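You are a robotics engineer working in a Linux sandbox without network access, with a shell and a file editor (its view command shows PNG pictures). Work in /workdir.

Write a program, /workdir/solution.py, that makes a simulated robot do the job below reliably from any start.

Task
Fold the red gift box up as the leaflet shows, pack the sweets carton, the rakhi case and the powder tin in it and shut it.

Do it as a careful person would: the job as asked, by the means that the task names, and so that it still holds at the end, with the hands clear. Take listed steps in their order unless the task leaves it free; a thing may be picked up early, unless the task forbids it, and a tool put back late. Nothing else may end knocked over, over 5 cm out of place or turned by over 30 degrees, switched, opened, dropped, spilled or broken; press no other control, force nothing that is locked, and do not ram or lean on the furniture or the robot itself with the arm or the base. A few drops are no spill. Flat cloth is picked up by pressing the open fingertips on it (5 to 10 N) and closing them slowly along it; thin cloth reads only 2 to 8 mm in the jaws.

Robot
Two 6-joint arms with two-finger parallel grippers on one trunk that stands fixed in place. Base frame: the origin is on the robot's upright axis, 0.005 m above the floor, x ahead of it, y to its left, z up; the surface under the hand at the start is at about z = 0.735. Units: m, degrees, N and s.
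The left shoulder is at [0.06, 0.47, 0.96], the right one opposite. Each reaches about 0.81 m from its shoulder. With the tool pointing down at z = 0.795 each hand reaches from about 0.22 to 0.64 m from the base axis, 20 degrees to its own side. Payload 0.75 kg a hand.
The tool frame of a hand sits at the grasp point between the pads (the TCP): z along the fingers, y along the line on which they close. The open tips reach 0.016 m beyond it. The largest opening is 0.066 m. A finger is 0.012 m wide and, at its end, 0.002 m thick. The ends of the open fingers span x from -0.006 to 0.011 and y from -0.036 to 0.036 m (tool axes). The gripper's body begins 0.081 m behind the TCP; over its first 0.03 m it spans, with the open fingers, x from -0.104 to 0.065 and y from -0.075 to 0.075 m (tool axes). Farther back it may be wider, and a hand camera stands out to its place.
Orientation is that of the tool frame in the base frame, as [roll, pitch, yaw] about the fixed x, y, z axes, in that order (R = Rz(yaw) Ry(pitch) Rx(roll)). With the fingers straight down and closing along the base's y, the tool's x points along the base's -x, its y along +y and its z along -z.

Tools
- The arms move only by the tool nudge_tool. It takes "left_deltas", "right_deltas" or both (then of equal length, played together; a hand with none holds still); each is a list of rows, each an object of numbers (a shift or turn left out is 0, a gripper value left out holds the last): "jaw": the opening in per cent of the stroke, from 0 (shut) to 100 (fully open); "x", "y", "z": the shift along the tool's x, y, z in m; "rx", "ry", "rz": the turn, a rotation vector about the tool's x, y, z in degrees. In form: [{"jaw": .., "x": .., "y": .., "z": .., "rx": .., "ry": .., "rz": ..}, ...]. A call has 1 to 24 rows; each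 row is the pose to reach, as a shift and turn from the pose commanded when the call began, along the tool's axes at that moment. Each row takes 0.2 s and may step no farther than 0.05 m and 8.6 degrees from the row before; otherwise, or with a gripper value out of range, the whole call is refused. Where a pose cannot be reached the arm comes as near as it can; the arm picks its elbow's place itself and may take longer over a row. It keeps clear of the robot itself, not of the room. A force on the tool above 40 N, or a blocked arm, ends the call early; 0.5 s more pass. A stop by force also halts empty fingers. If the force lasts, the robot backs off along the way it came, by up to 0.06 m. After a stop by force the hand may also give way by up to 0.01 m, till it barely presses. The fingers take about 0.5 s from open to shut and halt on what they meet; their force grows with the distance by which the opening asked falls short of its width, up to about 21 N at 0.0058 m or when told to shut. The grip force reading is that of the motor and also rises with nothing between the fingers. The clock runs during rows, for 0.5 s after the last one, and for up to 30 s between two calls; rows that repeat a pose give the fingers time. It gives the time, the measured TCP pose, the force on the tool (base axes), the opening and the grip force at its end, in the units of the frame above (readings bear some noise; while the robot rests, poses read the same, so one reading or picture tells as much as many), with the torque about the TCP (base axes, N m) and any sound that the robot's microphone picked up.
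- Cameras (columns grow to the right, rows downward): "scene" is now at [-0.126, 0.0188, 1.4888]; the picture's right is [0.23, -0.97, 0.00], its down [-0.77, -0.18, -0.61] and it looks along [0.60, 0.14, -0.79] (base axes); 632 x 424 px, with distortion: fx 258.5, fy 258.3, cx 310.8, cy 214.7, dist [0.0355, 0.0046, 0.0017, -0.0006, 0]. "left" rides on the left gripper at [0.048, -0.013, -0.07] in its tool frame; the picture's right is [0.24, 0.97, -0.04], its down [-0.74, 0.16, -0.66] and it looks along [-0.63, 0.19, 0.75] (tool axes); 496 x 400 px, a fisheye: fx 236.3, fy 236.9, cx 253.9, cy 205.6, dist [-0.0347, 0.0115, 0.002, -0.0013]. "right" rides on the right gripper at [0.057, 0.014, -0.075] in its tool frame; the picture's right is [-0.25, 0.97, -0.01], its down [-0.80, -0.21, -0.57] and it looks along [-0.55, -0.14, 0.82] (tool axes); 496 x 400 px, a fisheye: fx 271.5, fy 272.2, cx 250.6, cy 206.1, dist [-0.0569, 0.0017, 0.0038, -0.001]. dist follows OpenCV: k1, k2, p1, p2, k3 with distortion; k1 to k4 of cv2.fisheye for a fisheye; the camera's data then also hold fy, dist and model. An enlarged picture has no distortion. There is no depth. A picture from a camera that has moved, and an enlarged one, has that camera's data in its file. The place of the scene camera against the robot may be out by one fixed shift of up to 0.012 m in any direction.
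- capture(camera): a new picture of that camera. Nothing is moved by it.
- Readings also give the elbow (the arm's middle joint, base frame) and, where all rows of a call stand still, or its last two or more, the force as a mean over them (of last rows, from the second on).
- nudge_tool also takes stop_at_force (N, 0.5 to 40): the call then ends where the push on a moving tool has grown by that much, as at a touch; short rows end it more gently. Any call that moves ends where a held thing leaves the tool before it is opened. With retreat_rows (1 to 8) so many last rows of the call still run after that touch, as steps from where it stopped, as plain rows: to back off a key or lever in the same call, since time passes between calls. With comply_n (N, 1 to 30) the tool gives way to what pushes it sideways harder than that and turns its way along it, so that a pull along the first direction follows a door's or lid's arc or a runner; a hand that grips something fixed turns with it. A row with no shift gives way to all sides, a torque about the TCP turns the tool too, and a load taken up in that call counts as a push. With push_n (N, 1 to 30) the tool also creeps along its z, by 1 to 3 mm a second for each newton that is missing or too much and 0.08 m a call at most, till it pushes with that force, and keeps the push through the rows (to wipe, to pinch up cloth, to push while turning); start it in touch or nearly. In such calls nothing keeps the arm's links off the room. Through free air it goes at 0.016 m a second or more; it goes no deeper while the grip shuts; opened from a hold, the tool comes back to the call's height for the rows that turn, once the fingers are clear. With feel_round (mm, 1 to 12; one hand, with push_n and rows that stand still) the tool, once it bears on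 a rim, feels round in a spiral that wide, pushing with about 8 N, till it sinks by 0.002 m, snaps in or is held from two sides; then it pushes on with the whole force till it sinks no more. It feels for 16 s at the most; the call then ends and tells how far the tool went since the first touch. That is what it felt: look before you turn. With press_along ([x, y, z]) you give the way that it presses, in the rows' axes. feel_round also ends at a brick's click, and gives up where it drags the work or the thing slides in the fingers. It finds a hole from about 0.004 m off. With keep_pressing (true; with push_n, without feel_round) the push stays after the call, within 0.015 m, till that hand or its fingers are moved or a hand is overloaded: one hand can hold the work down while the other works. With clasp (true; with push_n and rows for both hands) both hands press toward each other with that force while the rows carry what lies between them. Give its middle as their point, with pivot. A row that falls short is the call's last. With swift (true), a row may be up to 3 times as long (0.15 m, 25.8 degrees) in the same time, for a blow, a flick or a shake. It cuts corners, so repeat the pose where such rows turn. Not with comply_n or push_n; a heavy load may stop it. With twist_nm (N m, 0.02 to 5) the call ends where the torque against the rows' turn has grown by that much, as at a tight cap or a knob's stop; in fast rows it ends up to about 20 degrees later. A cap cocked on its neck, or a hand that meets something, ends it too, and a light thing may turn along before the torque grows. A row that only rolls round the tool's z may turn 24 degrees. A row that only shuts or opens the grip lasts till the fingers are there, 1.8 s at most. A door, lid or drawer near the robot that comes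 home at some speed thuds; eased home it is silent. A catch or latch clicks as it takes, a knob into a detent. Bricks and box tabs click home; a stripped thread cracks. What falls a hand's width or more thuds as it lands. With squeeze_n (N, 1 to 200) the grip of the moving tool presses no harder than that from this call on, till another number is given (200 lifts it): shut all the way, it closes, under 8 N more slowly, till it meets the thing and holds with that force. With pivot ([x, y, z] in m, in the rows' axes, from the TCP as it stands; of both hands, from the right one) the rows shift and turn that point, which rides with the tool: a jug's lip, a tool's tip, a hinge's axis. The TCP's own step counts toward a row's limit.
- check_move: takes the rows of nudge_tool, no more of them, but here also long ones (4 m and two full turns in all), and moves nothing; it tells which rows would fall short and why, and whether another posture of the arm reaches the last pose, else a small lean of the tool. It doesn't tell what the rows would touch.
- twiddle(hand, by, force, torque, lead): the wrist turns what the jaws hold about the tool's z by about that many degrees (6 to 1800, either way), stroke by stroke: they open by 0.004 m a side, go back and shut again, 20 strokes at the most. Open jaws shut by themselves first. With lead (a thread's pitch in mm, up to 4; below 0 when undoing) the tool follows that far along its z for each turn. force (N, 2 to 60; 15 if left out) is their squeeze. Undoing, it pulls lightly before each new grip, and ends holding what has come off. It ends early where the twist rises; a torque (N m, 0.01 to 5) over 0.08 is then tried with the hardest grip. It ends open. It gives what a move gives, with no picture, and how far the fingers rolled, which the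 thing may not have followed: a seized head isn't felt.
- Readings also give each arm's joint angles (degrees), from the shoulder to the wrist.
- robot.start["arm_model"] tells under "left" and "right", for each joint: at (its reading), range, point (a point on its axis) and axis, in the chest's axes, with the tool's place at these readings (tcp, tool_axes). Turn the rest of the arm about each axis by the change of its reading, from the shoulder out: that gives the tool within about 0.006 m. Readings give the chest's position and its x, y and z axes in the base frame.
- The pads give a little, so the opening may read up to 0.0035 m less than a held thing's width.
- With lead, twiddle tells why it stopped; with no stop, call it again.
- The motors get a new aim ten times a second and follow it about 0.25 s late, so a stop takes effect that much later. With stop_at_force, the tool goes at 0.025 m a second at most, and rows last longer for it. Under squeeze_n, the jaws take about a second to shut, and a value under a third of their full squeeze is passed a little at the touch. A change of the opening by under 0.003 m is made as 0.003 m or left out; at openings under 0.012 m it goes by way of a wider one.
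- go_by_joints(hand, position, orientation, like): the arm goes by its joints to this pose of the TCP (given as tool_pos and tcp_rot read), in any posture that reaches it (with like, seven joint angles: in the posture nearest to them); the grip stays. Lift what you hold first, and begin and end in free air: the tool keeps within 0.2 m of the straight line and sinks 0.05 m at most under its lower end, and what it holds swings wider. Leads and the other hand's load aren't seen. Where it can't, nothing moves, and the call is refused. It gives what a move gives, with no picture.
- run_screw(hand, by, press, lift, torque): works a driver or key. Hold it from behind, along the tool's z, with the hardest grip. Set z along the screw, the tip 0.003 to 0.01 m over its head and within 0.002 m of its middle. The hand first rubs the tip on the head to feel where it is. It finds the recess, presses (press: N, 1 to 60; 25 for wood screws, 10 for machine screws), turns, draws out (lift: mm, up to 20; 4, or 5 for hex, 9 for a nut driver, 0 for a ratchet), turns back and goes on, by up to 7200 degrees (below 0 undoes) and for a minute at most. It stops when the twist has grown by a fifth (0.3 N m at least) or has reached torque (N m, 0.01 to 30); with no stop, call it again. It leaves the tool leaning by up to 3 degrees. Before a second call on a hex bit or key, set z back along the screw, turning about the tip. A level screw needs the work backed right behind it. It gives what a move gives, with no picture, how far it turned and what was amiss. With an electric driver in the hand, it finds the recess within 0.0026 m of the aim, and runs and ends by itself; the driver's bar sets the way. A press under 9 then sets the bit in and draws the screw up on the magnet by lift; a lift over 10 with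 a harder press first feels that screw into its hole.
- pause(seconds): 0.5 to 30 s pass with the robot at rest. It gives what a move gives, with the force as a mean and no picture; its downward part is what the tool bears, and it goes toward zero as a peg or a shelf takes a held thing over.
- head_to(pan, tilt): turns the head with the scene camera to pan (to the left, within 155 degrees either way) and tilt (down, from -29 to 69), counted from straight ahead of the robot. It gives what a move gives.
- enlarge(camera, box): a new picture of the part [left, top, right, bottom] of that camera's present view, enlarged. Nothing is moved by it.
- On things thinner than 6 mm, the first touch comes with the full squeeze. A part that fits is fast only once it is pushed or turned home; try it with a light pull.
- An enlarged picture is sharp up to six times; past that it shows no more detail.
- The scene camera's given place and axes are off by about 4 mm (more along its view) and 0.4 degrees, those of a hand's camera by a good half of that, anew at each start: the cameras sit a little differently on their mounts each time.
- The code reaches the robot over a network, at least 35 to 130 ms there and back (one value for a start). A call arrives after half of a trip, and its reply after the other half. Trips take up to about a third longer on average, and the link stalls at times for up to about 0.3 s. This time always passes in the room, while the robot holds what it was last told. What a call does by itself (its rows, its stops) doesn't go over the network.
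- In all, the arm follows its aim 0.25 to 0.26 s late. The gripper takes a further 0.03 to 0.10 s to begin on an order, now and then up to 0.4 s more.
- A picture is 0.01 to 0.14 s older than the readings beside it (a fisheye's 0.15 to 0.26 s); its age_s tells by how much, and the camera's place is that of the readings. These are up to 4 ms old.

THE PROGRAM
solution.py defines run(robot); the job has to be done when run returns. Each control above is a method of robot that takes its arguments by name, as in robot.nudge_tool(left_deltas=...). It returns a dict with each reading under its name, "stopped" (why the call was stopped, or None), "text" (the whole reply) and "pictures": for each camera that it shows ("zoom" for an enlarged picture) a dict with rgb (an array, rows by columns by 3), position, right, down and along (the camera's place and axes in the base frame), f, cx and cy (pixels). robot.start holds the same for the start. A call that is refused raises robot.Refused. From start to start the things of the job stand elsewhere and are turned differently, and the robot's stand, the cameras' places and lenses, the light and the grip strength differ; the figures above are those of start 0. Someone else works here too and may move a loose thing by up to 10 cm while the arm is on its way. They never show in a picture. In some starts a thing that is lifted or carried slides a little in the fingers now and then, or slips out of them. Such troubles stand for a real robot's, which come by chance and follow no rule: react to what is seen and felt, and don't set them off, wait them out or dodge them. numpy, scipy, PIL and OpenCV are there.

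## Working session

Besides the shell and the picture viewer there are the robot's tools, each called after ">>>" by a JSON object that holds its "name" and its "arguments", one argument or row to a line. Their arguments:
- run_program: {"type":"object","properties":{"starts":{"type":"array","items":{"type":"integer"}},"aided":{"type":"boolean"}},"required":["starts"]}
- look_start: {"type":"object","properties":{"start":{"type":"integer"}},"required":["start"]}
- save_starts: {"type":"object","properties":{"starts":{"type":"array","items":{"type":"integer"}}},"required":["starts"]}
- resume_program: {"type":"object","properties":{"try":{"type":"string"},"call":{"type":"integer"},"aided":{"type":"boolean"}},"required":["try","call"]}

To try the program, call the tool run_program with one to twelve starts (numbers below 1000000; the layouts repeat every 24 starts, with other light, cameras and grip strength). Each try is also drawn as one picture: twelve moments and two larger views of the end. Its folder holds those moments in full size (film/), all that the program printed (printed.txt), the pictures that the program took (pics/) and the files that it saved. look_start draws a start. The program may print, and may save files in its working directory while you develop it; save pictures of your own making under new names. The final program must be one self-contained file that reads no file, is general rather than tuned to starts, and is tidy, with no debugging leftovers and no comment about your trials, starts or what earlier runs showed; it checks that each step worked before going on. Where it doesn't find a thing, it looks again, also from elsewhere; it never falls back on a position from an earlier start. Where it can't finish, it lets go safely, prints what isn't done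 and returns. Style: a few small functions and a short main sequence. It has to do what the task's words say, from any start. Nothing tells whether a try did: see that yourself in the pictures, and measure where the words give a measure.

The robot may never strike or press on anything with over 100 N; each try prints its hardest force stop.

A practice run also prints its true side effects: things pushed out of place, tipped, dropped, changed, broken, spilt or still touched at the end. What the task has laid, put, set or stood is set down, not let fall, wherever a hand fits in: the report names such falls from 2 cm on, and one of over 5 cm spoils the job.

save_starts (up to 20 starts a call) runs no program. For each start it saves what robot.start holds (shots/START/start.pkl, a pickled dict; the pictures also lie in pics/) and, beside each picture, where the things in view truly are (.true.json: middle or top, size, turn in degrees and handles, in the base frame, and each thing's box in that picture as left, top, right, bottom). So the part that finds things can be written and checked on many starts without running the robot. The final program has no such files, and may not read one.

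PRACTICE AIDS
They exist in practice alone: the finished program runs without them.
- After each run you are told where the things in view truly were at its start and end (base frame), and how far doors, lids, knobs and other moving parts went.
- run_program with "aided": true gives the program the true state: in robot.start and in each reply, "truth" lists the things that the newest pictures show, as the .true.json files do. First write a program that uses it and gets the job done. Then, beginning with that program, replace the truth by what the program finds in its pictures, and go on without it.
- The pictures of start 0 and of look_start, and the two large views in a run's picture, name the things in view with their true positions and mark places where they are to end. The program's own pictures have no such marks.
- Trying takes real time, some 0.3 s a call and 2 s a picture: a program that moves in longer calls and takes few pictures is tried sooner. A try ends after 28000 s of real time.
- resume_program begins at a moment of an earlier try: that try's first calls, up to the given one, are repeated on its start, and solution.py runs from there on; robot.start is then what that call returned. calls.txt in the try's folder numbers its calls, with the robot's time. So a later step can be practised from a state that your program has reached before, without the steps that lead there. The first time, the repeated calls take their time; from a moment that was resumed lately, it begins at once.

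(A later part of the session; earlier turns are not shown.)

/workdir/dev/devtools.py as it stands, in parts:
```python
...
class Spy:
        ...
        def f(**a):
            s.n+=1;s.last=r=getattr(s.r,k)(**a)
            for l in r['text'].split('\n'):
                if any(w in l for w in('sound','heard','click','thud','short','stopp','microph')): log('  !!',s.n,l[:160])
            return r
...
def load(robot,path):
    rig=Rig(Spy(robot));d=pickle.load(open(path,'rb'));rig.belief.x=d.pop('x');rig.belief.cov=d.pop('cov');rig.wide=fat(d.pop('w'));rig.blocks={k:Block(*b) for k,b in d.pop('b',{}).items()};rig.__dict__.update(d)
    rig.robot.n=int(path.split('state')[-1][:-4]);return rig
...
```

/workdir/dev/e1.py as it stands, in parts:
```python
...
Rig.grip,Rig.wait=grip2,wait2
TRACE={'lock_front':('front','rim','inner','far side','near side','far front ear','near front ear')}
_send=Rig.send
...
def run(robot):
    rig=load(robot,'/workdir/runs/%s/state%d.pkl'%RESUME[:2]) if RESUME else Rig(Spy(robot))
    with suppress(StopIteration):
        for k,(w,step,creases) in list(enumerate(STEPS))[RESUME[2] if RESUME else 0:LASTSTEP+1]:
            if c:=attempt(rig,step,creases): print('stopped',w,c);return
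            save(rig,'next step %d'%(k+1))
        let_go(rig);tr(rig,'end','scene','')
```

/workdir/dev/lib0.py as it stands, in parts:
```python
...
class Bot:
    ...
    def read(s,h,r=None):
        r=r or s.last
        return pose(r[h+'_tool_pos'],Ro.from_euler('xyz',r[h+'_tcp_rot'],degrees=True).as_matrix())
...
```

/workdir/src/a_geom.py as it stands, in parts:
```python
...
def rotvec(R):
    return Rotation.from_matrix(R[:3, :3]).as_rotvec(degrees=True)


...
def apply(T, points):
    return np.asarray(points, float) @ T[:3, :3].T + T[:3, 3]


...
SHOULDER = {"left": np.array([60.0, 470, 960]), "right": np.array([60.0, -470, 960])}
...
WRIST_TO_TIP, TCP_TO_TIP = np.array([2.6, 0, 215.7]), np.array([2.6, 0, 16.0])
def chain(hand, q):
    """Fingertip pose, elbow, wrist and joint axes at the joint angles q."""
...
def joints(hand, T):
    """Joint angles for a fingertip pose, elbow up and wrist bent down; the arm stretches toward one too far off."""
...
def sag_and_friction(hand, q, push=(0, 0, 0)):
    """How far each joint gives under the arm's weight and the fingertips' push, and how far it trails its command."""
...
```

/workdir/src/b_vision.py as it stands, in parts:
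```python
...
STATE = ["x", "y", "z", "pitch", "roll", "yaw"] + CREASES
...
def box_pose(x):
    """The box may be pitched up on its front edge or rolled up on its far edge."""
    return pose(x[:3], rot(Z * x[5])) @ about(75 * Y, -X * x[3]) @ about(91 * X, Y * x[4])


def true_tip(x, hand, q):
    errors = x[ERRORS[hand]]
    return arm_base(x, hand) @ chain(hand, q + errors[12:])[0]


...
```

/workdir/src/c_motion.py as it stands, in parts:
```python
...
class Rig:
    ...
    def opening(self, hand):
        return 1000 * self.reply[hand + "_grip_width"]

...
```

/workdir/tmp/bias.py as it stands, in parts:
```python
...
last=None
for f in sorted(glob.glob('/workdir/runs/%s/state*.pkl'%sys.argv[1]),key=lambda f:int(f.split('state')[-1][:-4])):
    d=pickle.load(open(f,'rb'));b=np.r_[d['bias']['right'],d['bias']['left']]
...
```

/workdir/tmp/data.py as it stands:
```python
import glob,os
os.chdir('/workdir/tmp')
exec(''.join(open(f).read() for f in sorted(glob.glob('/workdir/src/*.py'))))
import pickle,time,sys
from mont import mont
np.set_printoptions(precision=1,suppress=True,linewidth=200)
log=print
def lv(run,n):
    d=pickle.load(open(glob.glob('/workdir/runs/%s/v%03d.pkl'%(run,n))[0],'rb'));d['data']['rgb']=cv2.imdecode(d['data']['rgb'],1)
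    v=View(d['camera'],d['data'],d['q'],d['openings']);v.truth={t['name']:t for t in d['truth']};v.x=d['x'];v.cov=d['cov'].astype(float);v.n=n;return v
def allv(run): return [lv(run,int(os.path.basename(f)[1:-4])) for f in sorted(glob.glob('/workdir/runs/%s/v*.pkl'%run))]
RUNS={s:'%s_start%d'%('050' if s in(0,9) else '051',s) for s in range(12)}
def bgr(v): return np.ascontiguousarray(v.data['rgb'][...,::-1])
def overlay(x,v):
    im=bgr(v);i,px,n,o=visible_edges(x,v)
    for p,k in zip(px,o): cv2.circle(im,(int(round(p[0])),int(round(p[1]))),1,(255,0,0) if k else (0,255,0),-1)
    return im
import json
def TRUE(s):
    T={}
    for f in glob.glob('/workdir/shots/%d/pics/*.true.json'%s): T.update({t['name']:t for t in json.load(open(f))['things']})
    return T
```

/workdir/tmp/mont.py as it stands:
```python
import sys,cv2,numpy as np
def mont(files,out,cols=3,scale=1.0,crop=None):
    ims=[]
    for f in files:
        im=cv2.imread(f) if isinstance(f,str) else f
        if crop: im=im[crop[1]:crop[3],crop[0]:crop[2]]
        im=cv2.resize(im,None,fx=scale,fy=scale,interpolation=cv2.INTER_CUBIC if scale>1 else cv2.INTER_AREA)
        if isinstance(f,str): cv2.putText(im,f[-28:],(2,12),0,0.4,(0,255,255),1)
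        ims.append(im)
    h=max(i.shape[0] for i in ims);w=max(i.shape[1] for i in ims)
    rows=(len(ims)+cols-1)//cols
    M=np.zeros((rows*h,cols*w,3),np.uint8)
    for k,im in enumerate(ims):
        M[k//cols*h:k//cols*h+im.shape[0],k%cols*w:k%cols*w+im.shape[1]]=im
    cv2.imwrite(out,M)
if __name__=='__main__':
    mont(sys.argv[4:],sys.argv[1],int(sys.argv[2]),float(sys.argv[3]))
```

```bash
cd /workdir && ./lg 066_start8 | grep -v "^ wait\|peak\|!!.*out of reach" | cut -c1-170| awk 'NR<16 || /take_inner/{f=1} f' | tail -62; echo; ./lg 066_start9 | grep -v "^ wait\|peak\|bend" | cut -c1-170
```

```text
 look 50 0.82 [ 386.8 -194.8 -15.5] (390, -196, 748, -16, 0) fs 15/15.1
 look 65 0.6 [ 383.7 -194.1 -16.4] (387, -195, 748, -17, 0) fs 32/32.1
 look 81 0.71 [ 383.1 -194. -16.6] (387, -195, 748, -17, 0) fs 50/49.2
 look 95 0.79 [ 382.6 -193.9 -16.7] (386, -195, 748, -17, 0) fs 86/84.0
 slide [ 398.5 -278.7] -16
 look 99 0.67 [ 382.6 -193.9 -16.7] (386, -195, 748, -17, 0) 
 grip slide r 0 [91.8 3. 24.2] [91. 3. 24.3] w0.8 F33.1 [0 0 3]
 look 106 0.87 [ 397.9 -281.3 -15.7] (401, -282, 748, -16, 0) 
 look 110 0.93 [ 397.8 -281.2 -15.7] (401, -282, 748, -16, 0) 
 look 123 0.88 [ 397.9 -280.5 -15.5] (401, -281, 748, -16, 0) ns 23/19.4
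 look 135 0.7 [ 398.6 -280.1 -15.4] (402, -281, 748, -16, 0) ns 37/35.7
 look 150 0.74 [ 398.4 -279.5 -15.4] (401, -280, 748, -16, 0) ns 51/49.9
 look 164 0.81 [ 397.7 -279.1 -15.2] (401, -280, 748, -15, 0) ns 84/85.3
== saved 164 next step 2 t=264
 slide [ 363.9 -259. ] 4
 look 168 0.7 [ 397.7 -279.1 -15.2] (401, -280, 748, -15, 0) 
 grip slide r 0 [91.9 -0.4 24.5] [91.1 -0.4 24.5] w0.8 F33.0 [-7 -3 4]
 look 175 0.67 [ 363.8 -258. 4.2] (368, -259, 748, 4, 0) 
== saved 195 next step 3 t=329
 look 198 0.8 [ 367.3 -259.3 3.9] (368, -259, 748, 4, 0) 
 look 206 0.6 [ 367.2 -258.9 3.9] (367, -258, 748, 4, 0) 
 grip bend r 0 [ 96.9 120.2 30.1] [ 95.2 120.2 30.2] w1.7 F7.7 [-3 -2 2]
 look 217 0.78 [ 369. -258.2 4.4] (369, -258, 748, 4, 0) ffe 85/84.5
 look 221 0.75 [ 368.8 -258.2 4.4] (369, -258, 748, 4, 0) 
 grip bend r 0 [-95.4 115.8 27.6] [-94.1 115.8 27.8] w1.3 F16.6 [-1 -1 3]
 look 232 0.64 [ 369.1 -258.3 4.4] (369, -258, 748, 4, 0) nfe 84/84.2
== saved 234 next step 4 t=409
 look 237 0.73 [ 367.6 -255.9 4.6] (368, -255, 748, 5, 0) 
 grip take_inner_wall r 0 [-91.4 -21. 24.2] [-92.2 -21. 24.2] w0.8 F32.9 [ 1 -1 2]
 grip take_inner_wall l 0 [-26.7 154.2 82.3] [-26.3 153.6 83.2] w1.1 F21.4 [ 4 -5 -6]
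 look 248 0.76 [ 374.9 -251.9 5.8] (375, -251, 749, 6, 0) front 3/5.1 rim 3/15.0 inner 46/28.6
 look 251 0.75 [ 375. -251.3 6. ] (375, -251, 749, 6, 0) rim 3/14.7 inner 46/29.2
 look 264 0.75 [ 375. -250.8 6.1] (375, -250, 748, 6, 0) front 37/37.0 inner 15/15.1
 slide [ 384.5 -249.2] -8
 look 268 0.7 [ 373.6 -252.2 6.1] (374, -252, 748, 6, 0) rim -0/0.5
 grip slide r 0 [92.8 0.6 23.6] [92. 0.6 23.7] w0.8 F33.1 [-1 0 5]
 look 275 0.74 [ 382.9 -250.4 -8.2] (383, -250, 748, -8, 0) 
 look 278 0.75 [ 382.9 -250.3 -8.2] (383, -250, 748, -8, 0) 
 look 286 0.66 [ 382.9 -250.2 -8.1] (383, -250, 748, -8, 0) 
 . l [-61.5 76.5 32.8] [-55.8 50.3 55.8] w35.3 F1.6 [-4 6 7]
 289 {front 92, rim 14, inner 77, ffe 103, ns 83, nfe 103} (384, -250, 748, -8, 0)
 . r [59.6 79.7 94.4] [59.6 45.9 94.5] w33.8 F0.1 [-3 -1 2]
 291 {front 91, rim 13, inner 82, fs 83, ffe 96, ns 83, nfe 96} (383, -250, 748, -8, 0)
 . r [65.9 81.2 35.4] [65.9 46.9 35.1] w34.4 F2.0 [-4 -2 17]
 296 {front 90, rim 20, inner 112, fs 85, ffe 90, ns 85, nfe 90} (383, -250, 748, -8, 0)
 . l [-62.3 126.7 78.8] [-56.8 100.7 101.4] w34.9 F0.0 [ 10 -14 -5]
 298 {front 90, rim 24, inner 112, fs 86, ffe 90, ns 86, nfe 90} (383, -250, 748, -8, 0)
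 grip lock_front r 0 [65.4 69.2 26.3] [65.4 54.5 26.3] w14.7 F15.7 [-5 -2 5]
 300 {front 90, rim 40, inner 122} (381, -256, 748, -8, 0)
 grip lock_front r 18.7 [65.2 70.4 25.9] [65.4 53.2 25.9] w17.2 F2.2 [3 3 6]
 302 {front 90, rim 35, inner 123} (381, -255, 748, -8, 0)
 . r [65.4 71.4 16.9] [65.6 54.2 16.8] w17.2 F2.1 [2 2 6]
 304 {front 90, rim 36, inner 127, fs 88, ffe 90, ns 88, nfe 90} (382, -254, 748, -8, 0)
 grip lock_front r 0 [65.1 65.1 15.2] [65.2 60.1 15.2] w5.0 F33.1 [-1 -1 4]
 306 {front 90, rim 53, inner 126} (380, -260, 749, -8, 0)
 look 310 0.76 [ 380.3 -260.3 -7.8] (380, -260, 748, -8, 0) front 90/90.5 rim 90/53.9 inner 90/125.6 fs 90/88.1 ffe 90/90.0 ns 89/88.1 nfe 90/90.0
 grip latch r 7.5 [66.1 76.7 14. ] [66.1 67.7 14. ] w9.0 F12.7 [1 0 3]
 318 {front 89, rim 75, inner 100} (380, -259, 750, -8, 1)
 !! 319 stopped in row 5 (right hand) the held thing left the tool; the commanded pose is now the measured one
MISHAP stopped in row 5 (right hand) the held thing left the tool; the commanded pose is now the measured one [lock_front, latch, follow, move, send2, send0, send]
== saved 319 mishap t=546
 320 end {front 90, rim 68, inner 109, back 0, fs 88, ffe 90, fbe -1, ns 89, nfe 90, nbe -2} (380, -259, 748, -8, 0)

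== saved 32 next step 1 t=42
 look 36 0.93 [ 403.4 -353.4 -12.2] (404, -358, 746, -13, 0) 
 look 50 0.94 [ 403.8 -353.4 -12.1] (404, -358, 746, -13, 0) 
 look 65 0.85 [ 403.7 -352.9 -12. ] (404, -357, 746, -12, 0) ns 22/19.7
 look 80 0.73 [ 404.1 -352.3 -12. ] (404, -357, 746, -12, 0) ns 38/37.0
 !! 87 stopped in row 10 (right hand) the held thing left the tool; the commanded pose is now the measured one
MISHAP stopped in row 10 (right hand) the held thing left the tool; the commanded pose is now the measured one [rock_s, follow, move, send2, send0, send]
== saved 87 mishap t=127
 look 97 0.72 [ 410.2 -352.7 -12.8] (411, -357, 746, -13, 0) 
 look 112 0.72 [ 410.3 -352.4 -12.8] (411, -357, 746, -13, 0) ns 53/51.4
 look 127 0.75 [ 410.7 -352.1 -12.8] (411, -356, 746, -13, 0) ns 83/85.4
 look 130 0.85 [ 410.8 -352.1 -12.7] (411, -356, 746, -13, 0) 
 look 146 0.85 [ 407.2 -351.9 -13. ] (407, -356, 746, -13, 0) 
 look 162 0.85 [ 403.9 -352.2 -13.5] (404, -356, 746, -14, 0) fs 13/12.6
 look 175 0.83 [ 398.6 -352.4 -13.5] (399, -356, 746, -14, 0) fs 31/30.0
 look 190 0.75 [ 396.5 -352.4 -13.6] (397, -357, 746, -14, 0) fs 50/48.9
 look 204 0.76 [ 393.1 -352.9 -13.6] (393, -357, 746, -14, 0) fs 87/84.6
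== saved 204 next step 2 t=313
 slide [ 399.9 -221. ] -8
 look 208 0.8 [ 393.1 -353. -13.7] (393, -357, 746, -14, 0) 
 grip slide r 0 [89.8 -0.5 24.2] [89. -0.5 24.2] w0.8 F28.0 [-6 -1 3]
 look 215 0.72 [ 403.2 -224.8 -8.2] (404, -229, 746, -9, 0) 
== saved 235 next step 3 t=380
 look 238 0.67 [ 403.7 -228.5 -8.4] (404, -229, 746, -9, 0) 
 look 243 0.72 [ 402.8 -228.3 -8.3] (404, -229, 746, -9, 0) 
 look 254 0.7 [ 402.5 -227.7 -7.9] (404, -229, 746, -8, 0) ffe 87/84.5
 look 258 0.62 [ 401.8 -227.6 -7.7] (404, -229, 746, -8, 0) 
 look 269 0.65 [ 403.5 -227.9 -8.2] (404, -228, 746, -8, 0) nfe 84/84.3
== saved 271 next step 4 t=457
 look 274 0.62 [ 401.4 -227.2 -8.6] (402, -228, 746, -9, 0) 
 grip take_inner_wall r 0 [-95.8 -20.6 23.6] [-95. -20.6 23.7] w0.8 F27.9 [1 1 4]
 grip take_inner_wall l 0 [-29.7 154.9 77.3] [-29.1 154.2 78.4] w1.5 F14.4 [ 6 -4 1]
 look 285 0.51 [ 406.5 -224.4 -7.3] (407, -224, 747, -7, 1) front 2/7.7 rim 2/14.9 inner 45/25.2
 look 288 0.6 [ 406.2 -223.9 -7.1] (407, -224, 747, -7, 1) front 2/7.5 rim 2/14.9 inner 45/25.6
 look 302 0.68 [ 404.6 -220.9 -5.9] (406, -221, 746, -6, 0) front 37/36.7 rim -1/0.2 inner 15/13.3
 slide [ 404.3 -226.6] -8
 look 306 0.7 [ 403.3 -224.1 -5.8] (404, -225, 746, -6, 0) 
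 grip slide r 0 [93.3 -0.3 24.1] [92.5 -0.3 24.2] w0.8 F27.6 [-6 -3 5]
 look 313 0.67 [ 404.8 -226.7 -7.7] (406, -227, 746, -8, 0) 
 look 316 0.66 [ 404.4 -226.5 -7.6] (406, -227, 746, -8, 0) 
 look 322 0.67 [ 403.6 -226.4 -7.5] (406, -227, 746, -8, 0) 
 . l [-61.9 76.1 35. ] [-56. 49.3 58.5] w36.1 F1.8 [1 0 7]
 325 {front 92, rim 14, inner 72, fs 83, ffe 101, ns 83, nfe 101} (406, -227, 746, -8, 0)
 . r [60.6 77.6 91.2] [60.7 43. 91.2] w34.6 F0.1 [-5 -5 2]
 327 {front 91, rim 14, inner 79, fs 83, ffe 95, ns 83, nfe 95} (405, -228, 746, -8, 0)
 . r [61.6 85.9 40.9] [61.7 50.9 40.5] w35.0 F1.6 [-6 -3 24]
 332 {front 90, rim 19, inner 110, fs 85, ffe 90, ns 85, nfe 90} (405, -228, 746, -8, 0)
 . l [-63.4 125. 79.5] [-57.8 98.6 102.2] w35.3 F0.1 [ 10 -14 -5]
 334 {front 90, rim 24, inner 113, fs 86, ffe 90, ns 86, nfe 90} (405, -228, 746, -8, 0)
 grip lock_front r 0 [63.2 72.4 26.5] [63.3 55.7 26.4] w16.7 F14.5 [4 3 7]
 336 {front 90, rim 38, inner 120} (404, -231, 746, -7, 0)
 grip lock_front r 20.7 [62.5 73.5 25.3] [62.6 55.3 25.3] w18.2 F3.4 [0 1 4]
 338 {front 90, rim 34, inner 123} (403, -229, 746, -8, 0)
 . r [61.1 73.9 15.2] [61.3 54.1 15.1] w19.8 F1.9 [-3 -2 6]
 340 {front 90, rim 33, inner 127, fs 88, ffe 90, ns 88, nfe 90} (402, -229, 746, -7, 0)
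 grip lock_front r 0 [61.1 66.3 13.9] [61.1 61.4 13.9] w4.9 F28.8 [7 5 9]
 342 {front 90, rim 54, inner 126} (401, -236, 746, -7, 0)
 look 346 0.7 [ 400.9 -235. -7. ] (402, -236, 746, -7, 0) front 90/90.5 rim 90/54.4 inner 90/125.2 ffe 90/90.0 ns 89/88.2 nfe 90/90.0
 !! 353 heard click, click
 grip latch r 7.5 [63.3 75.8 12.4] [63.3 67.4 12.4] w8.4 F0.2 [0 0 2]
 354 {front 90, rim 95, inner 86} (401, -236, 749, -8, 2)
 grip lock_front r 26 [61.9 84. 11.1] [61.9 57.8 11.1] w26.2 F0.0 [-4 -3 2]
 359 {front 90, rim 92, inner 87} (400, -237, 746, -7, 0)
 . r [ 64. 85.3 104.9] [ 64.1 59.1 104.9] w26.2 F0.0 [ 2 1 -6]
 361 {front 90, rim 92, inner 87, fs 90, ffe 90, ns 90, nfe 90} (400, -237, 746, -7, 0)
 look 363 0.78 [ 399.5 -235.9 -6.8] (400, -237, 746, -7, 0) front 96/89.5 fs 90/89.6
== saved 363 next step 5 t=603
 369 end {back 0, lid 0, flap 1, fbe -1, fwing 1, nbe -4, nwing 0} (400, -237, 746, -7, 0)
```

```bash
cd /workdir && cat > tmp/mv.py <<'E'
exec(open('/workdir/tmp/data.py').read())
def moves(run):
    M=[]
    with open(glob.glob('/workdir/runs/%s/moves.pkl'%run)[0],'rb') as f:
        while 1:
            try: M.append(pickle.load(f))
            except EOFError: return M
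def torque(m):
    h=m['h'];T,el,wr,ax=chain(h,m['q']);tcp=apply(T,-TCP_TO_TIP);F=np.array(m['r'].get('mean force',m['r']['force']))
    return np.cross(ax,tcp-np.array([SHOULDER[h]]*2+[el]+[wr]*3))@F/1000+ax@m['r']['moment']
E
cat > tmp/mv1.py <<'E'
exec(open('/workdir/tmp/mv.py').read())
np.set_printoptions(precision=2)
for run in('066_start9','066_start8'):
  M=moves(run)
  for h,lim in(('right',86 if run[-1]=='9' else 44),('left',300)):
    S=[m for m in M if m['h']==h and m['n']<lim]
    t=np.array([torque(m) for m in S]);d=np.array([m['q']-joints(h,m['cmd'])-sag_and_friction(h,m['q'])[0] for m in S])
    k=(t*d).sum(0)/(t*t).sum(0);print(run,h,len(S),'k',k,'rms',d.std(0),'res',(d-k*t).std(0),'mean',(d-k*t).mean(0))
K=np.array([0.25,0.19,0.2,0.45,0.45,1.0])
for m in moves('066_start8')[10:62]:
    h=m['h'];C=chain(h,m['q']-sag_and_friction(h,m['q'])[0]-K*torque(m))[0]
    print(m['n'],m['fn'][-4:-1],(C-m['cmd'])[:3,3].round(1),norm(rotvec(inv(C)@m['cmd'])).round(1),m['push'][2],m['r']['force'])
E
python3 tmp/mv1.py
```

```text
066_start9 right 47 k [0.19 0.26 0.19 0.47 0.29 1.41] rms [0.19 0.81 0.42 0.25 0.52 0.36] res [0.18 0.4  0.19 0.23 0.36 0.35] mean [-0.01 -0.11 -0.06 -0.03  0.23  0.  ]
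066_start9 left 21 k [-0.    0.19  0.12  0.48  0.03  1.23] rms [0.16 0.9  0.54 0.29 0.36 0.35] res [0.16 0.79 0.42 0.24 0.35 0.34] mean [-0.02 -0.36  0.03  0.02 -0.02 -0.12]
066_start8 right 17 k [-0.13  0.29  0.16  0.49  0.01 -0.84] rms [0.24 1.   0.53 0.18 0.29 0.27] res [0.23 0.62 0.34 0.1  0.29 0.27] mean [ 0.03 -0.26 -0.   -0.01 -0.02 -0.  ]
066_start8 left 29 k [ 0.02  0.3   0.11  0.66  0.04 -0.15] rms [0.15 1.01 0.55 0.37 0.42 0.38] res [0.15 0.68 0.46 0.29 0.41 0.38] mean [-0.02 -0.15 -0.14 -0.09 -0.01 -0.07]
36 ['rock_side', 'follow', 'move'] [0.4 1.  6.2] 0.8 0.0 [1.1, 0.7, 3.7]
37 ['rock_side', 'follow', 'move'] [0.9 1.2 7.1] 0.9 0.0 [0.9, 0.8, 2.8]
38 ['rock_side', 'settle', 'move'] [ 7.   5.7 11. ] 2.5 0.0 [-10.0, -5.6, 2.6]
39 ['rock_side', 'settle', 'move'] [-6.2 -3.9 -6.6] 1.6 0.0 [5.7, 4.1, -5.8]
40 ['rock_side', 'settle', 'move'] [-7.9 -6.1 -9.6] 2.6 0.0 [12.6, 6.9, -4.7]
41 ['rock_side', 'follow', 'move'] [ 2.6 -1.8  7.1] 0.4 -22.0 [3.6, 2.9, 20.8]
42 ['rock_side', 'follow', 'move'] [4.9 2.  6. ] 1.0 -22.0 [3.5, 0.5, 12.2]
45 ['rock_side', 'grip2', 'grip'] [14.6  6.7 21.2] 2.9 -22.0 [-0.6, -1.2, 1.7]
46 ['rock_side', 'follow', 'move'] [2.8 1.3 5.6] 1.0 -22.0 [0.4, -2.0, 11.0]
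47 ['rock_side', 'follow', 'move'] [-0.5 -2.2 -3. ] 0.4 0.0 [1.0, 0.3, -7.0]
48 ['approach', 'travel', 'move'] [1.8 0.5 6.8] 0.7 0.0 [1.6, 1.1, 3.6]
51 ['rock_side', 'follow', 'move'] [0.7 2.9 6.3] 0.6 0.0 [0.8, 0.8, 4.6]
52 ['rock_side', 'follow', 'move'] [1.  1.9 6.7] 0.8 0.0 [1.2, 1.0, 3.2]
53 ['rock_side', 'settle', 'move'] [ 7.6  5.7 11.1] 2.3 0.0 [-10.0, -5.5, 2.3]
54 ['rock_side', 'settle', 'move'] [-7.7 -3.5 -8.4] 2.3 0.0 [11.8, 6.8, -5.2]
55 ['rock_side', 'settle', 'move'] [-9.2 -3.8 -9.3] 2.7 0.0 [12.8, 6.4, -5.5]
56 ['rock_side', 'follow', 'move'] [3.3 1.5 6.6] 0.6 -22.0 [2.3, 0.9, 22.7]
57 ['rock_side', 'follow', 'move'] [3.2 1.2 5.3] 1.0 -22.0 [1.4, -0.4, 24.9]
60 ['rock_side', 'grip2', 'grip'] [3.9 2.2 6.6] 1.2 -22.0 [0.1, -2.7, 23.8]
61 ['rock_side', 'follow', 'move'] [ 2.3 -1.   4.9] 1.1 -22.0 [2.1, 0.9, 10.0]
62 ['rock_side', 'follow', 'move'] [ 1.4 -0.8 -4.2] 0.4 0.0 [1.6, -0.3, -6.7]
63 ['approach', 'travel', 'move'] [3.9 1.3 7. ] 1.2 0.0 [-5.1, -2.1, 3.7]
66 ['rock_side', 'follow', 'move'] [2.4 3.1 7.2] 0.7 0.0 [1.1, 0.5, 2.7]
67 ['rock_side', 'follow', 'move'] [5.6 4.  8.6] 1.4 0.0 [-3.0, -1.1, 2.8]
68 ['rock_side', 'settle', 'move'] [-7.1 -4.  -5.7] 1.8 0.0 [8.2, 5.0, -6.0]
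69 ['rock_side', 'settle', 'move'] [1.3 1.9 3.6] 0.7 0.0 [-0.3, -1.3, -2.1]
70 ['rock_side', 'settle', 'move'] [6.2 2.3 7.7] 1.5 0.0 [-4.1, -2.6, 2.1]
71 ['rock_side', 'follow', 'move'] [-2.5 -2.4  3.8] 0.8 -22.0 [10.9, 5.4, 20.3]
73 ['rock_side', 'follow', 'move'] [3.4 3.1 6. ] 1.0 -22.0 [-1.7, 0.3, 23.7]
76 ['rock_side', 'grip2', 'grip'] [3.5 4.9 6.9] 1.3 -22.0 [-0.7, -1.4, 23.6]
77 ['rock_side', 'follow', 'move'] [2.3 1.8 5.2] 1.1 -22.0 [0.9, 0.1, 10.8]
78 ['rock_side', 'follow', 'move'] [ 0.3 -1.7 -0.5] 0.7 0.0 [1.3, 1.0, -6.9]
79 ['approach', 'travel', 'move'] [4.9 0.7 9.4] 1.4 0.0 [-3.9, -1.4, 2.4]
82 ['rock_side', 'follow', 'move'] [ 0.9 -1.3  6.2] 0.7 0.0 [1.2, 0.3, 3.0]
83 ['rock_side', 'follow', 'move'] [ 6.2 -0.   8.1] 1.6 0.0 [-5.1, -2.2, 3.6]
84 ['rock_side', 'settle', 'move'] [ 6.5 -0.   8.1] 1.8 0.0 [-7.6, -4.1, 2.6]
85 ['rock_side', 'settle', 'move'] [ 2.6 -2.8  2.3] 0.6 0.0 [-2.5, -0.7, -1.9]
86 ['rock_side', 'follow', 'move'] [-0.3 -2.5  3.6] 0.4 -22.0 [6.9, 3.7, 21.9]
87 ['rock_side', 'follow', 'move'] [ 4.1 -0.6  4.1] 0.5 -22.0 [0.8, -0.3, 25.1]
90 ['rock_side', 'grip2', 'grip'] [5.1 1.7 5.5] 0.8 -22.0 [0.0, -2.6, 24.9]
91 ['rock_side', 'follow', 'move'] [ 3.1 -0.2  5. ] 0.8 -22.0 [0.8, -0.4, 10.3]
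92 ['rock_side', 'follow', 'move'] [ 0.5 -3.8 -2. ] 0.3 0.0 [1.2, 0.2, -7.3]
93 ['approach', 'travel', 'move'] [ 7.1  2.8 11.8] 2.2 0.0 [-11.1, -7.1, 0.8]
97 ['approach', 'travel', 'move'] [2.2 0.6 4.9] 0.5 0.0 [0.8, -0.1, 4.7]
100 ['slide', 'follow', 'move'] [2.5 2.2 6.6] 0.7 0.0 [1.4, -0.3, 3.5]
101 ['slide', 'grip2', 'grip'] [3.  2.4 5.4] 0.9 0.0 [-0.2, 0.3, 3.3]
102 ['slide', 'slide', 'move'] [3.7 1.6 6.9] 0.9 0.0 [-1.6, -0.5, 2.8]
103 ['slide', 'grip2', 'grip'] [4.9 1.7 6.5] 1.1 0.0 [-4.3, -1.1, 2.3]
104 ['slide', 'withdraw', 'move'] [-2.4  0.2 -3.2] 0.8 0.0 [1.6, 0.6, -6.4]
108 ['approach', 'travel', 'move'] [1.  0.5 3. ] 0.4 0.0 [1.1, 1.4, 4.3]
111 ['rock_side', 'follow', 'move'] [-0.5  1.   2.3] 0.3 0.0 [1.4, 1.0, 3.8]
112 ['rock_side', 'follow', 'move'] [-1.2  0.2  2.3] 0.3 0.0 [1.5, 1.2, 4.7]
```

```bash
cd /workdir && cat > tmp/mv2.py <<'E'
exec(open('/workdir/tmp/mv.py').read())
np.set_printoptions(precision=2)
for run in sys.argv[1:]:
  M=moves(run);print(run);c=0
  for i,m in enumerate(M[:-1]):
    if 'settle' in m['fn'] or 'settle' in M[i+1]['fn'] or 'settle' in M[i-1]['fn']:
        h=m['h'];e=(chain(h,m['q'])[0]-chain(h,m['aim'])[0])[:3,3];c+=1
        if c<26: print(m['n'],h[0],m['fn'][-3][:6],e.round(1),'dq',(m['q']-m['aim'])[:5],'hd',m['heading'][:5].round(1))
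E
python3 tmp/mv2.py 066_start8 066_start9 | sed 's/  */ /g'
```

```text
066_start8
37 r follow [-1.8 -0.7 0.2] dq [ 0.04 -0.44 0.84 -0.04 -0.52] hd [-1. 1. 1. 1. -1.]
38 r settle [-2.5 -0.7 -3.4] dq [-0. 0.29 0.21 0.2 0.03] hd [-1. 1. -1. 1. 1.]
39 r settle [ 0.5 -0.6 -1.1] dq [-0.13 0.27 -0.28 0.11 0.18] hd [-0.9 -1. -1. -1. 0.2]
40 r settle [ 1.3 -0.9 -0.2] dq [-0.1 0.22 -0.38 -0.13 0.27] hd [ 1. -1. 1. -1. -1.]
41 r follow [ 0.6 -1.5 -0. ] dq [-0.1 -0.01 0.03 -0.22 0.01] hd [ 1. 1. 1. -0.9 -1. ]
52 r follow [-0.8 -0.1 -0.1] dq [ 0.07 -0.12 0.27 -0.1 -0.14] hd [-1. 1. 1. 1. -1.]
53 r settle [ 0.1 -0.2 -1.2] dq [-0.02 0.37 -0.46 -0.01 0.45] hd [-1. 1. -1. 1. 1.]
54 r settle [ 0.9 0.5 -1.2] dq [-0.05 0.37 -0.46 0.14 0.17] hd [-0.5 -1. 1. 1. -1. ]
55 r settle [-0.6 -0.4 -0.6] dq [-0.06 0.08 -0.02 0.14 0.16] hd [ 0.8 -1. 1. -1. -1. ]
56 r follow [-0.3 -1.1 -0.2] dq [-0.05 -0.02 0.09 -0.11 0.08] hd [ 0.8 1. 1. -0.9 -1. ]
67 r follow [-1.4 -0.8 -1.4] dq [-0.04 0.09 0.15 0.1 0.08] hd [-1. 1. 1. 1. -1.]
68 r settle [ 1.4 -0. 0.4] dq [-0.07 -0.05 -0. -0.02 -0.25] hd [-0.1 -0.6 -1. -1. -1. ]
69 r settle [1. 0.3 0.4] dq [-0.05 -0.03 -0.04 0.07 -0.17] hd [ 1. 0.3 -0.9 -0.4 1. ]
70 r settle [ 0.4 -0.9 0.5] dq [-0.08 -0.04 -0.02 -0.07 0.1 ] hd [ 1. 0.8 -0.1 -1. 1. ]
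71 r follow [-0.3 -1.2 0.1] dq [-0.11 -0.07 0.13 0.01 0.04] hd [ 1. 1. 1. -1. -1.]
83 r follow [-4. -3.8 -2.1] dq [-0.19 -0.27 1.04 0.12 -0.21] hd [ 0.9 1. 1. 1. -1. ]
84 r settle [-1.8 -2.2 -2.2] dq [-0.11 0.05 0.42 -0.01 -0.1 ] hd [ 1. 1. -1. -1. 1.]
85 r settle [ 0. 0. -0.2] dq [ 0.08 0.09 -0.13 -0.21 0.14] hd [ 1. 0. -1. -0.8 1. ]
86 r follow [1.3 1.3 0.1] dq [ 0.12 0.21 -0.44 -0.15 0.11] hd [ 1. 1. 1. -0.8 -1. ]
112 r follow [-1.8 1.9 0.2] dq [ 0.55 -0.03 0. -0.21 0.01] hd [ 0.9 1. 1. -1. -1. ]
113 r settle [-0.3 -0. -0. ] dq [-0.11 -0.02 0.04 0.41 -0.02] hd [-1. 1. 0.9 1. -1. ]
114 r follow [-0.8 -0.6 -0.4] dq [-0.02 0.08 -0.02 0.16 0.22] hd [-1. 1. 1. 0.2 -0.6]
137 r follow [ 0.7 -1.2 0.1] dq [-0.34 0. -0.06 0.32 0.21] hd [ 0.9 1. 1. -1. -1. ]
138 r settle [-0.4 -0.7 -0.7] dq [-0.18 0.16 -0.08 0.4 0.21] hd [ 1. 0.9 1. -1. -1. ]
139 r settle [ 1.1 1.3 -1.3] dq [ 0.2 0.28 -0.08 -0.58 -0.54] hd [ 1. -1. 1. -1. -1.]
066_start9
38 r follow [ 0.4 -0.3 -0.6] dq [-0.07 0.23 -0.19 -0.08 0.16] hd [ 1. 1. 1. -1. -1.]
39 r settle [-1.5 -1. -0.9] dq [-0. 0.06 0.29 -0.01 -0.22] hd [ 1. -1. 1. 1. -1.]
40 r settle [-0.1 0.2 0.2] dq [ 0.14 -0.02 -0.02 -0.28 0.07] hd [ 1. -1. -1. 1. 1.]
41 r follow [-0.2 0.5 1.6] dq [ 0.2 -0.36 0.05 -0.22 0.24] hd [ 1. 1. 1. -0.1 -1. ]
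52 r follow [-2.3 -1.3 -1.1] dq [ 0.22 0.04 0.44 -0.59 -0.3 ] hd [ 1. 1. 1. -1. -1.]
53 r settle [-1.1 0.6 -0.5] dq [ 0.02 0.06 0.06 0.65 -0.07] hd [-1. 0.3 -1. 1. 1. ]
54 r settle [0.8 0.4 0.8] dq [ 0.08 -0.12 -0.12 -0.26 0.17] hd [-1. -0.8 -1. -1. 1. ]
55 r settle [-1.6 -1.8 0.1] dq [ 0.04 -0.19 0.39 -0.5 -0.05] hd [-1. 1. 1. 1. -1.]
56 r follow [-2.1 -2. 1.1] dq [-0.1 -0.42 0.38 0.08 0.31] hd [-0.9 1. 1. -0.1 -0.9]
67 r follow [-3.1 -1.7 -0.2] dq [ 0.14 -0.09 0.26 -0.09 0.46] hd [ 1. 1. 1. -1. -1.]
68 r settle [2.2 2.4 0.9] dq [ 0.13 -0.03 -0.32 0.03 -0.1 ] hd [-1. 1. -1. 1. -1.]
69 r settle [-2.1 -0.7 -0.9] dq [ 0.07 -0.01 0.4 0.08 -0.33] hd [-1. 1. 1. 0.4 1. ]
70 r settle [ 0. -0.6 -0.5] dq [-0.17 0.04 0.13 0.12 -0.27] hd [-1. 1. -1. -1. 1.]
71 r follow [ 1.1 -0.2 1.2] dq [-0.12 -0.21 -0.06 -0.12 0.13] hd [-0.9 1. 1. -0.1 -1. ]
82 r follow [-0.9 -0.9 -0.8] dq [-0.09 0.03 0.27 0.02 -0.31] hd [ 1. 1. 1. -1. -1.]
83 r settle [ 1.6 -0.5 -0.5] dq [-0.15 0.14 -0.05 -0.46 -0.27] hd [ 1. 0.4 -1. -1. 1. ]
84 r settle [-0.2 -0.9 -0.2] dq [-0.05 0.09 -0.09 -0.19 0.3 ] hd [ 1. -1. 0. 1. 1.]
85 r settle [-0.9 -0.3 0.2] dq [ 0.08 -0.05 0.01 -0.03 0.27] hd [ 1. -1. 1. 1. -1.]
86 r follow [-2.2 -1. 1.2] dq [ 0.12 -0.37 0.26 -0. 0.43] hd [ 1. 1. 1. 0. -1.]
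99 r follow [-2.9 0.3 0. ] dq [ 0.36 -0.15 0.31 0.05 0.08] hd [ 1. 1. 1. -1. -1.]
100 r settle [-0.2 -0.2 -0.7] dq [ 0.15 0.18 -0.05 -0.42 0.05] hd [-1. 1. -1. -1. -1.]
101 r settle [ 0.7 -0.6 -0.6] dq [-0.1 0.17 -0.09 -0.26 -0.01] hd [-1. -1. -0. 1. -1.]
102 r settle [-0.3 -0.9 0.2] dq [-0.08 -0.11 0.15 -0.11 -0.02] hd [ 1. -1. 1. 1. -0.8]
103 r follow [-1.5 -0.5 1.4] dq [ 0.06 -0.45 0.31 0.1 0.16] hd [ 1. 1. 1. 0.2 -1. ]
114 r follow [-2.7 -2.7 -1.1] dq [-0.35 -0.05 0.51 0.47 -0.12] hd [-0.8 1. 1. -1. -1. ]
```

```bash
cd /workdir && cat > tmp/mv3.py <<'E'
exec(open('/workdir/tmp/mv.py').read())
np.set_printoptions(precision=2)
for run in sys.argv[1:]:
  M=moves(run);S=sorted(int(f.split('state')[-1][:-4]) for f in glob.glob('/workdir/runs/%s/state*'%run))
  ld=lambda n:pickle.load(open(glob.glob('/workdir/runs/%s/state%d.pkl'%(run,n))[0],'rb'))['x']
  for i,m in enumerate(M[:-1]):
    if 'rock_side' in m['fn'] and m['push'][2] and not M[i-1]['push'][2]:
        x=ld(max(s for s in S if s<m['n']));x2=ld(min(s for s in S if s>m['n']+6))
        T=inv(box_pose(x))@true_tip(x,'right',m['q']);name='far side' if T[0,3]>0 else 'near side';k=STATE.index(name)
        if x[k]>5: continue
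        j=m['r']['grip_width']*500;p=apply(T,[(0,j,0),(0,-j,0)]);p=p[np.argsort(abs(p[:,0]))]
        print(run,m['n'],name,p[0].round(1),p[1].round(1),'tilt %.2f'%np.degrees((p[1,2]-p[0,2])/2/j),'roll %.2f'%np.degrees(T[2,0]),m['r']['force'],'->',round(x2[k]))
E
python3 tmp/mv3.py 066_start8 066_start9 | sed 's/  */ /g'
```

```text
066_start8 41 far side [85.1 -1.3 1.4] [150.8 -1.3 -0.7] tilt -1.80 roll 0.16 [3.6, 2.9, 20.8] -> 15
066_start8 114 near side [-84.8 -0.9 1. ] [-150.4 -0.7 -1. ] tilt -1.70 roll 0.21 [-2.3, -3.5, 22.4] -> 23
066_start9 41 near side [-84.5 0.6 3.1] [-150.2 0.3 0.8] tilt -2.02 roll 0.02 [4.4, 3.1, 30.7] -> 0
066_start9 56 near side [-86. -2.1 2.5] [-151.4 -2.4 0.5] tilt -1.70 roll 0.19 [3.4, 3.4, 28.5] -> 22
066_start9 136 far side [83.2 -1.1 2.3] [148.5 -1.2 0.1] tilt -1.95 roll 0.02 [-9.1, -3.3, 23.7] -> 0
066_start9 152 far side [86.1 1.1 2.4] [152.1 1.1 0.6] tilt -1.63 roll -0.38 [4.6, 1.0, 24.5] -> 13
```

```bash
cd /workdir && grep -h -B2 "out of reach" runs/066*/log.txt | cut -c1-170; sed -n '44,46p;59,61p;75,77p' runs/066_start8/calls.txt
```

```text
44 71.0 s enlarge
45 73.2 s nudge_tool
46 74.4 s nudge_tool
59 94.9 s enlarge
60 96.1 s nudge_tool
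61 97.3 s nudge_tool
75 118.8 s enlarge
76 120.0 s nudge_tool
77 121.1 s nudge_tool
```

```bash
cd /workdir && cat > solution.py <<'E'
def run(robot):
    def show(tag,r):
        t={t['name'][13:]:t['now'] for t in robot.capture(camera='right')['truth'] if t['name'][13:] in('front wall','wall top','inner wall')}
        print(tag,r['time_s'],r['right_tool_pos'],r['left_tool_pos'],r['left_force'],r['right_grip_width'],r['right_grasp_force'],t,[l for l in r['text'].split('\n') if not l.startswith(('left','chest','head','time','right_','right j'))])
    for w,s in (0,12),(0,25),(7.5,25),(0,25),(7.5,25),(0,25),(6.5,25):
        show((w,s),robot.nudge_tool(right_deltas=[{'jaw':w/.66}]*3,squeeze_n=s))
E
```

```text
(no output)
```

>>> {"name": "resume_program", "arguments": {
  "try": "066_start8",
  "call": 318,
  "aided": true
}}

```text
start 8: the program ran to its end; ended at 553 s after 14 calls; force stops 0; side effects: gift front is still touched; gift roll is still touched; picture: runs/067_start8/film.png
truly, at the start (base frame, m): red gift box middle [0.395, -0.198, 0.748], turned 165.0 degrees; sweets carton middle [0.522, 0.153, 0.766], turned 173.0 degrees; red gift box inside top [0.394, -0.199, 0.749], turned 165.0 degrees; rakhi case middle [0.484, 0.073, 0.766], turned 62.0 degrees; powder tin middle [0.455, 0.012, 0.767], turned 75.0 degrees; red gift box front wall middle [0.42, -0.1, 0.748], turned to -0.0 degrees (shut 90.0, open 0.0); red gift box right side middle [0.281, -0.169, 0.748], turned to -0.0 degrees (shut 90.0, open 0.0); small project board middle [0.491, 0.072, 0.753], turned -25.0 degrees; red gift box back wall middle [0.369, -0.295, 0.748], turned to 0.0 degrees (shut 90.0, open 0.0); red gift box wall top middle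 [0.427, -0.073, 0.748], turned to -0.0 degrees (shut 90.0, open 0.0); red gift box right front ear middle [0.307, -0.07, 0.748], turned to -0.0 degrees (shut 90.0, open 0.0); red gift box inner wall middle [0.434, -0.046, 0.748], turned to -0.0 degrees (shut 90.0, open 0.0); red gift box left side middle [0.508, -0.227, 0.748], turned to 0.0 degrees (shut 90.0, open 0.0); red gift box right back ear middle [0.257, -0.265, 0.748], turned to 0.0 degrees (shut 90.0, open 0.0); red gift box left front ear middle [0.533, -0.129, 0.748], turned to -0.0 degrees (shut 90.0, open 0.0); red gift box left back ear middle [0.483, -0.324, 0.748], turned to 0.0 degrees (shut 90.0, open 0.0)
truly, at the end (base frame, m): red gift box middle [0.378, -0.26, 0.751], turned 171.0 degrees; sweets carton middle [0.522, 0.152, 0.766], turned 172.0 degrees; red gift box inside top [0.378, -0.261, 0.752], turned 171.0 degrees; rakhi case middle [0.483, 0.072, 0.765], turned 61.0 degrees; powder tin middle [0.454, 0.012, 0.765], turned 74.0 degrees; red gift box right front ear middle [0.328, -0.178, 0.774], turned to 89.6 degrees (shut 90.0, open 0.0); red gift box wall top middle [0.39, -0.186, 0.8], turned to 96.0 degrees (shut 90.0, open 0.0); red gift box inner wall middle [0.389, -0.189, 0.774], turned to 84.5 degrees (shut 90.0, open 0.0); red gift box front wall middle [0.39, -0.185, 0.774], turned to 89.5 degrees (shut 90.0, open 0.0); red gift box left side middle [0.468, -0.273, 0.777], turned to 89.7 degrees (shut 90.0, open 0.0); red gift box right side middle [0.288, -0.245, 0.777], turned to 89.7 degrees (shut 90.0, open 0.0); red gift box left back ear middle [0.454, -0.372, 0.781], turned to -1.1 degrees (shut 90.0, open 0.0); red gift box right back ear middle [0.272, -0.343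, 0.781], turned to -2.5 degrees (shut 90.0, open 0.0); red gift box back wall middle [0.363, -0.359, 0.754], turned to -2.8 degrees (shut 90.0, open 0.0); gift box leaflet middle [0.71, -0.301, 0.88], turned -118.0 degrees; small project board middle [0.49, 0.071, 0.752], turned -25.0 degrees
truly, parts that move: red gift box front wall turns from 90 (shut) to 0 (open) degrees: -0 at the start, -4.2 to 92 on the way, 89.5 at the end; red gift box right side turns from 90 (shut) to 0 (open) degrees: -0 at the start, -0 to 145.1 on the way, 89.7 at the end; red gift box back wall turns from 90 (shut) to 0 (open) degrees: 0 at the start, -2.8 to 3.6 on the way, -2.8 at the end; red gift box wall top turns from 90 (shut) to 0 (open) degrees: -0 at the start, -4.2 to 96 on the way, 96 at the end; red gift box right front ear turns from 90 (shut) to 0 (open) degrees: -0 at the start, -16.2 to 142.6 on the way, 89.6 at the end; red gift box inner wall turns from 90 (shut) to 0 (open) degrees: -0 at the start, -0 to 127 on the way, 84.5 at the end; red gift box left side turns from 90 (shut) to 0 (open) degrees: 0 at the start, 0 to 143.1 on the way, 89.7 at the end; red gift box right back ear turns from 90 (shut) to 0 (open) degrees: 0 at the start, -15.9 to 0.1 on the way, -2.5 at the end
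(0, 12) 545.1 [0.458, -0.197, 0.7777] [0.3329, -0.1748, 0.8155] [7.3, -14.0, 25.4] 0.009 12.6 {'wall top': 75.4, 'inner wall': 100.1, 'front wall': 89.4} []
(0, 25) 546.4 [0.458, -0.1961, 0.7777] [0.3327, -0.175, 0.8156] [6.2, -12.8, 25.7] 0.0053 32.9 {'wall top': 75.3, 'inner wall': 105.1, 'front wall': 89.7} []
(7.5, 25) 547.7 [0.4569, -0.1968, 0.7768] [0.3328, -0.1742, 0.8141] [4.9, -9.3, 24.8] 0.0069 1.4 {'wall top': 94.7, 'inner wall': 85.8, 'front wall': 89.5} ['heard: click, click']
(0, 25) 549.1 [0.4568, -0.1967, 0.7768] [0.3327, -0.1743, 0.8141] [4.7, -9.7, 24.4] 0.0057 26.0 {'wall top': 94.8, 'inner wall': 85.7, 'front wall': 89.6} []
(7.5, 25) 550.4 [0.4568, -0.1969, 0.7767] [0.3327, -0.1742, 0.814] [4.4, -9.0, 25.7] 0.0076 0.4 {'wall top': 95.1, 'inner wall': 85.4, 'front wall': 89.5} []
(0, 25) 551.8 [0.4568, -0.1969, 0.7767] [0.3326, -0.1743, 0.814] [4.6, -9.6, 25.9] 0.0055 33.0 {'wall top': 95.3, 'inner wall': 85.2, 'front wall': 89.6} []
(6.5, 25) 553.3 [0.4567, -0.1969, 0.7764] [0.3326, -0.1742, 0.814] [3.6, -8.4, 25.2] 0.0071 0.3 {'wall top': 95.9, 'inner wall': 84.5, 'front wall': 89.5} []
```

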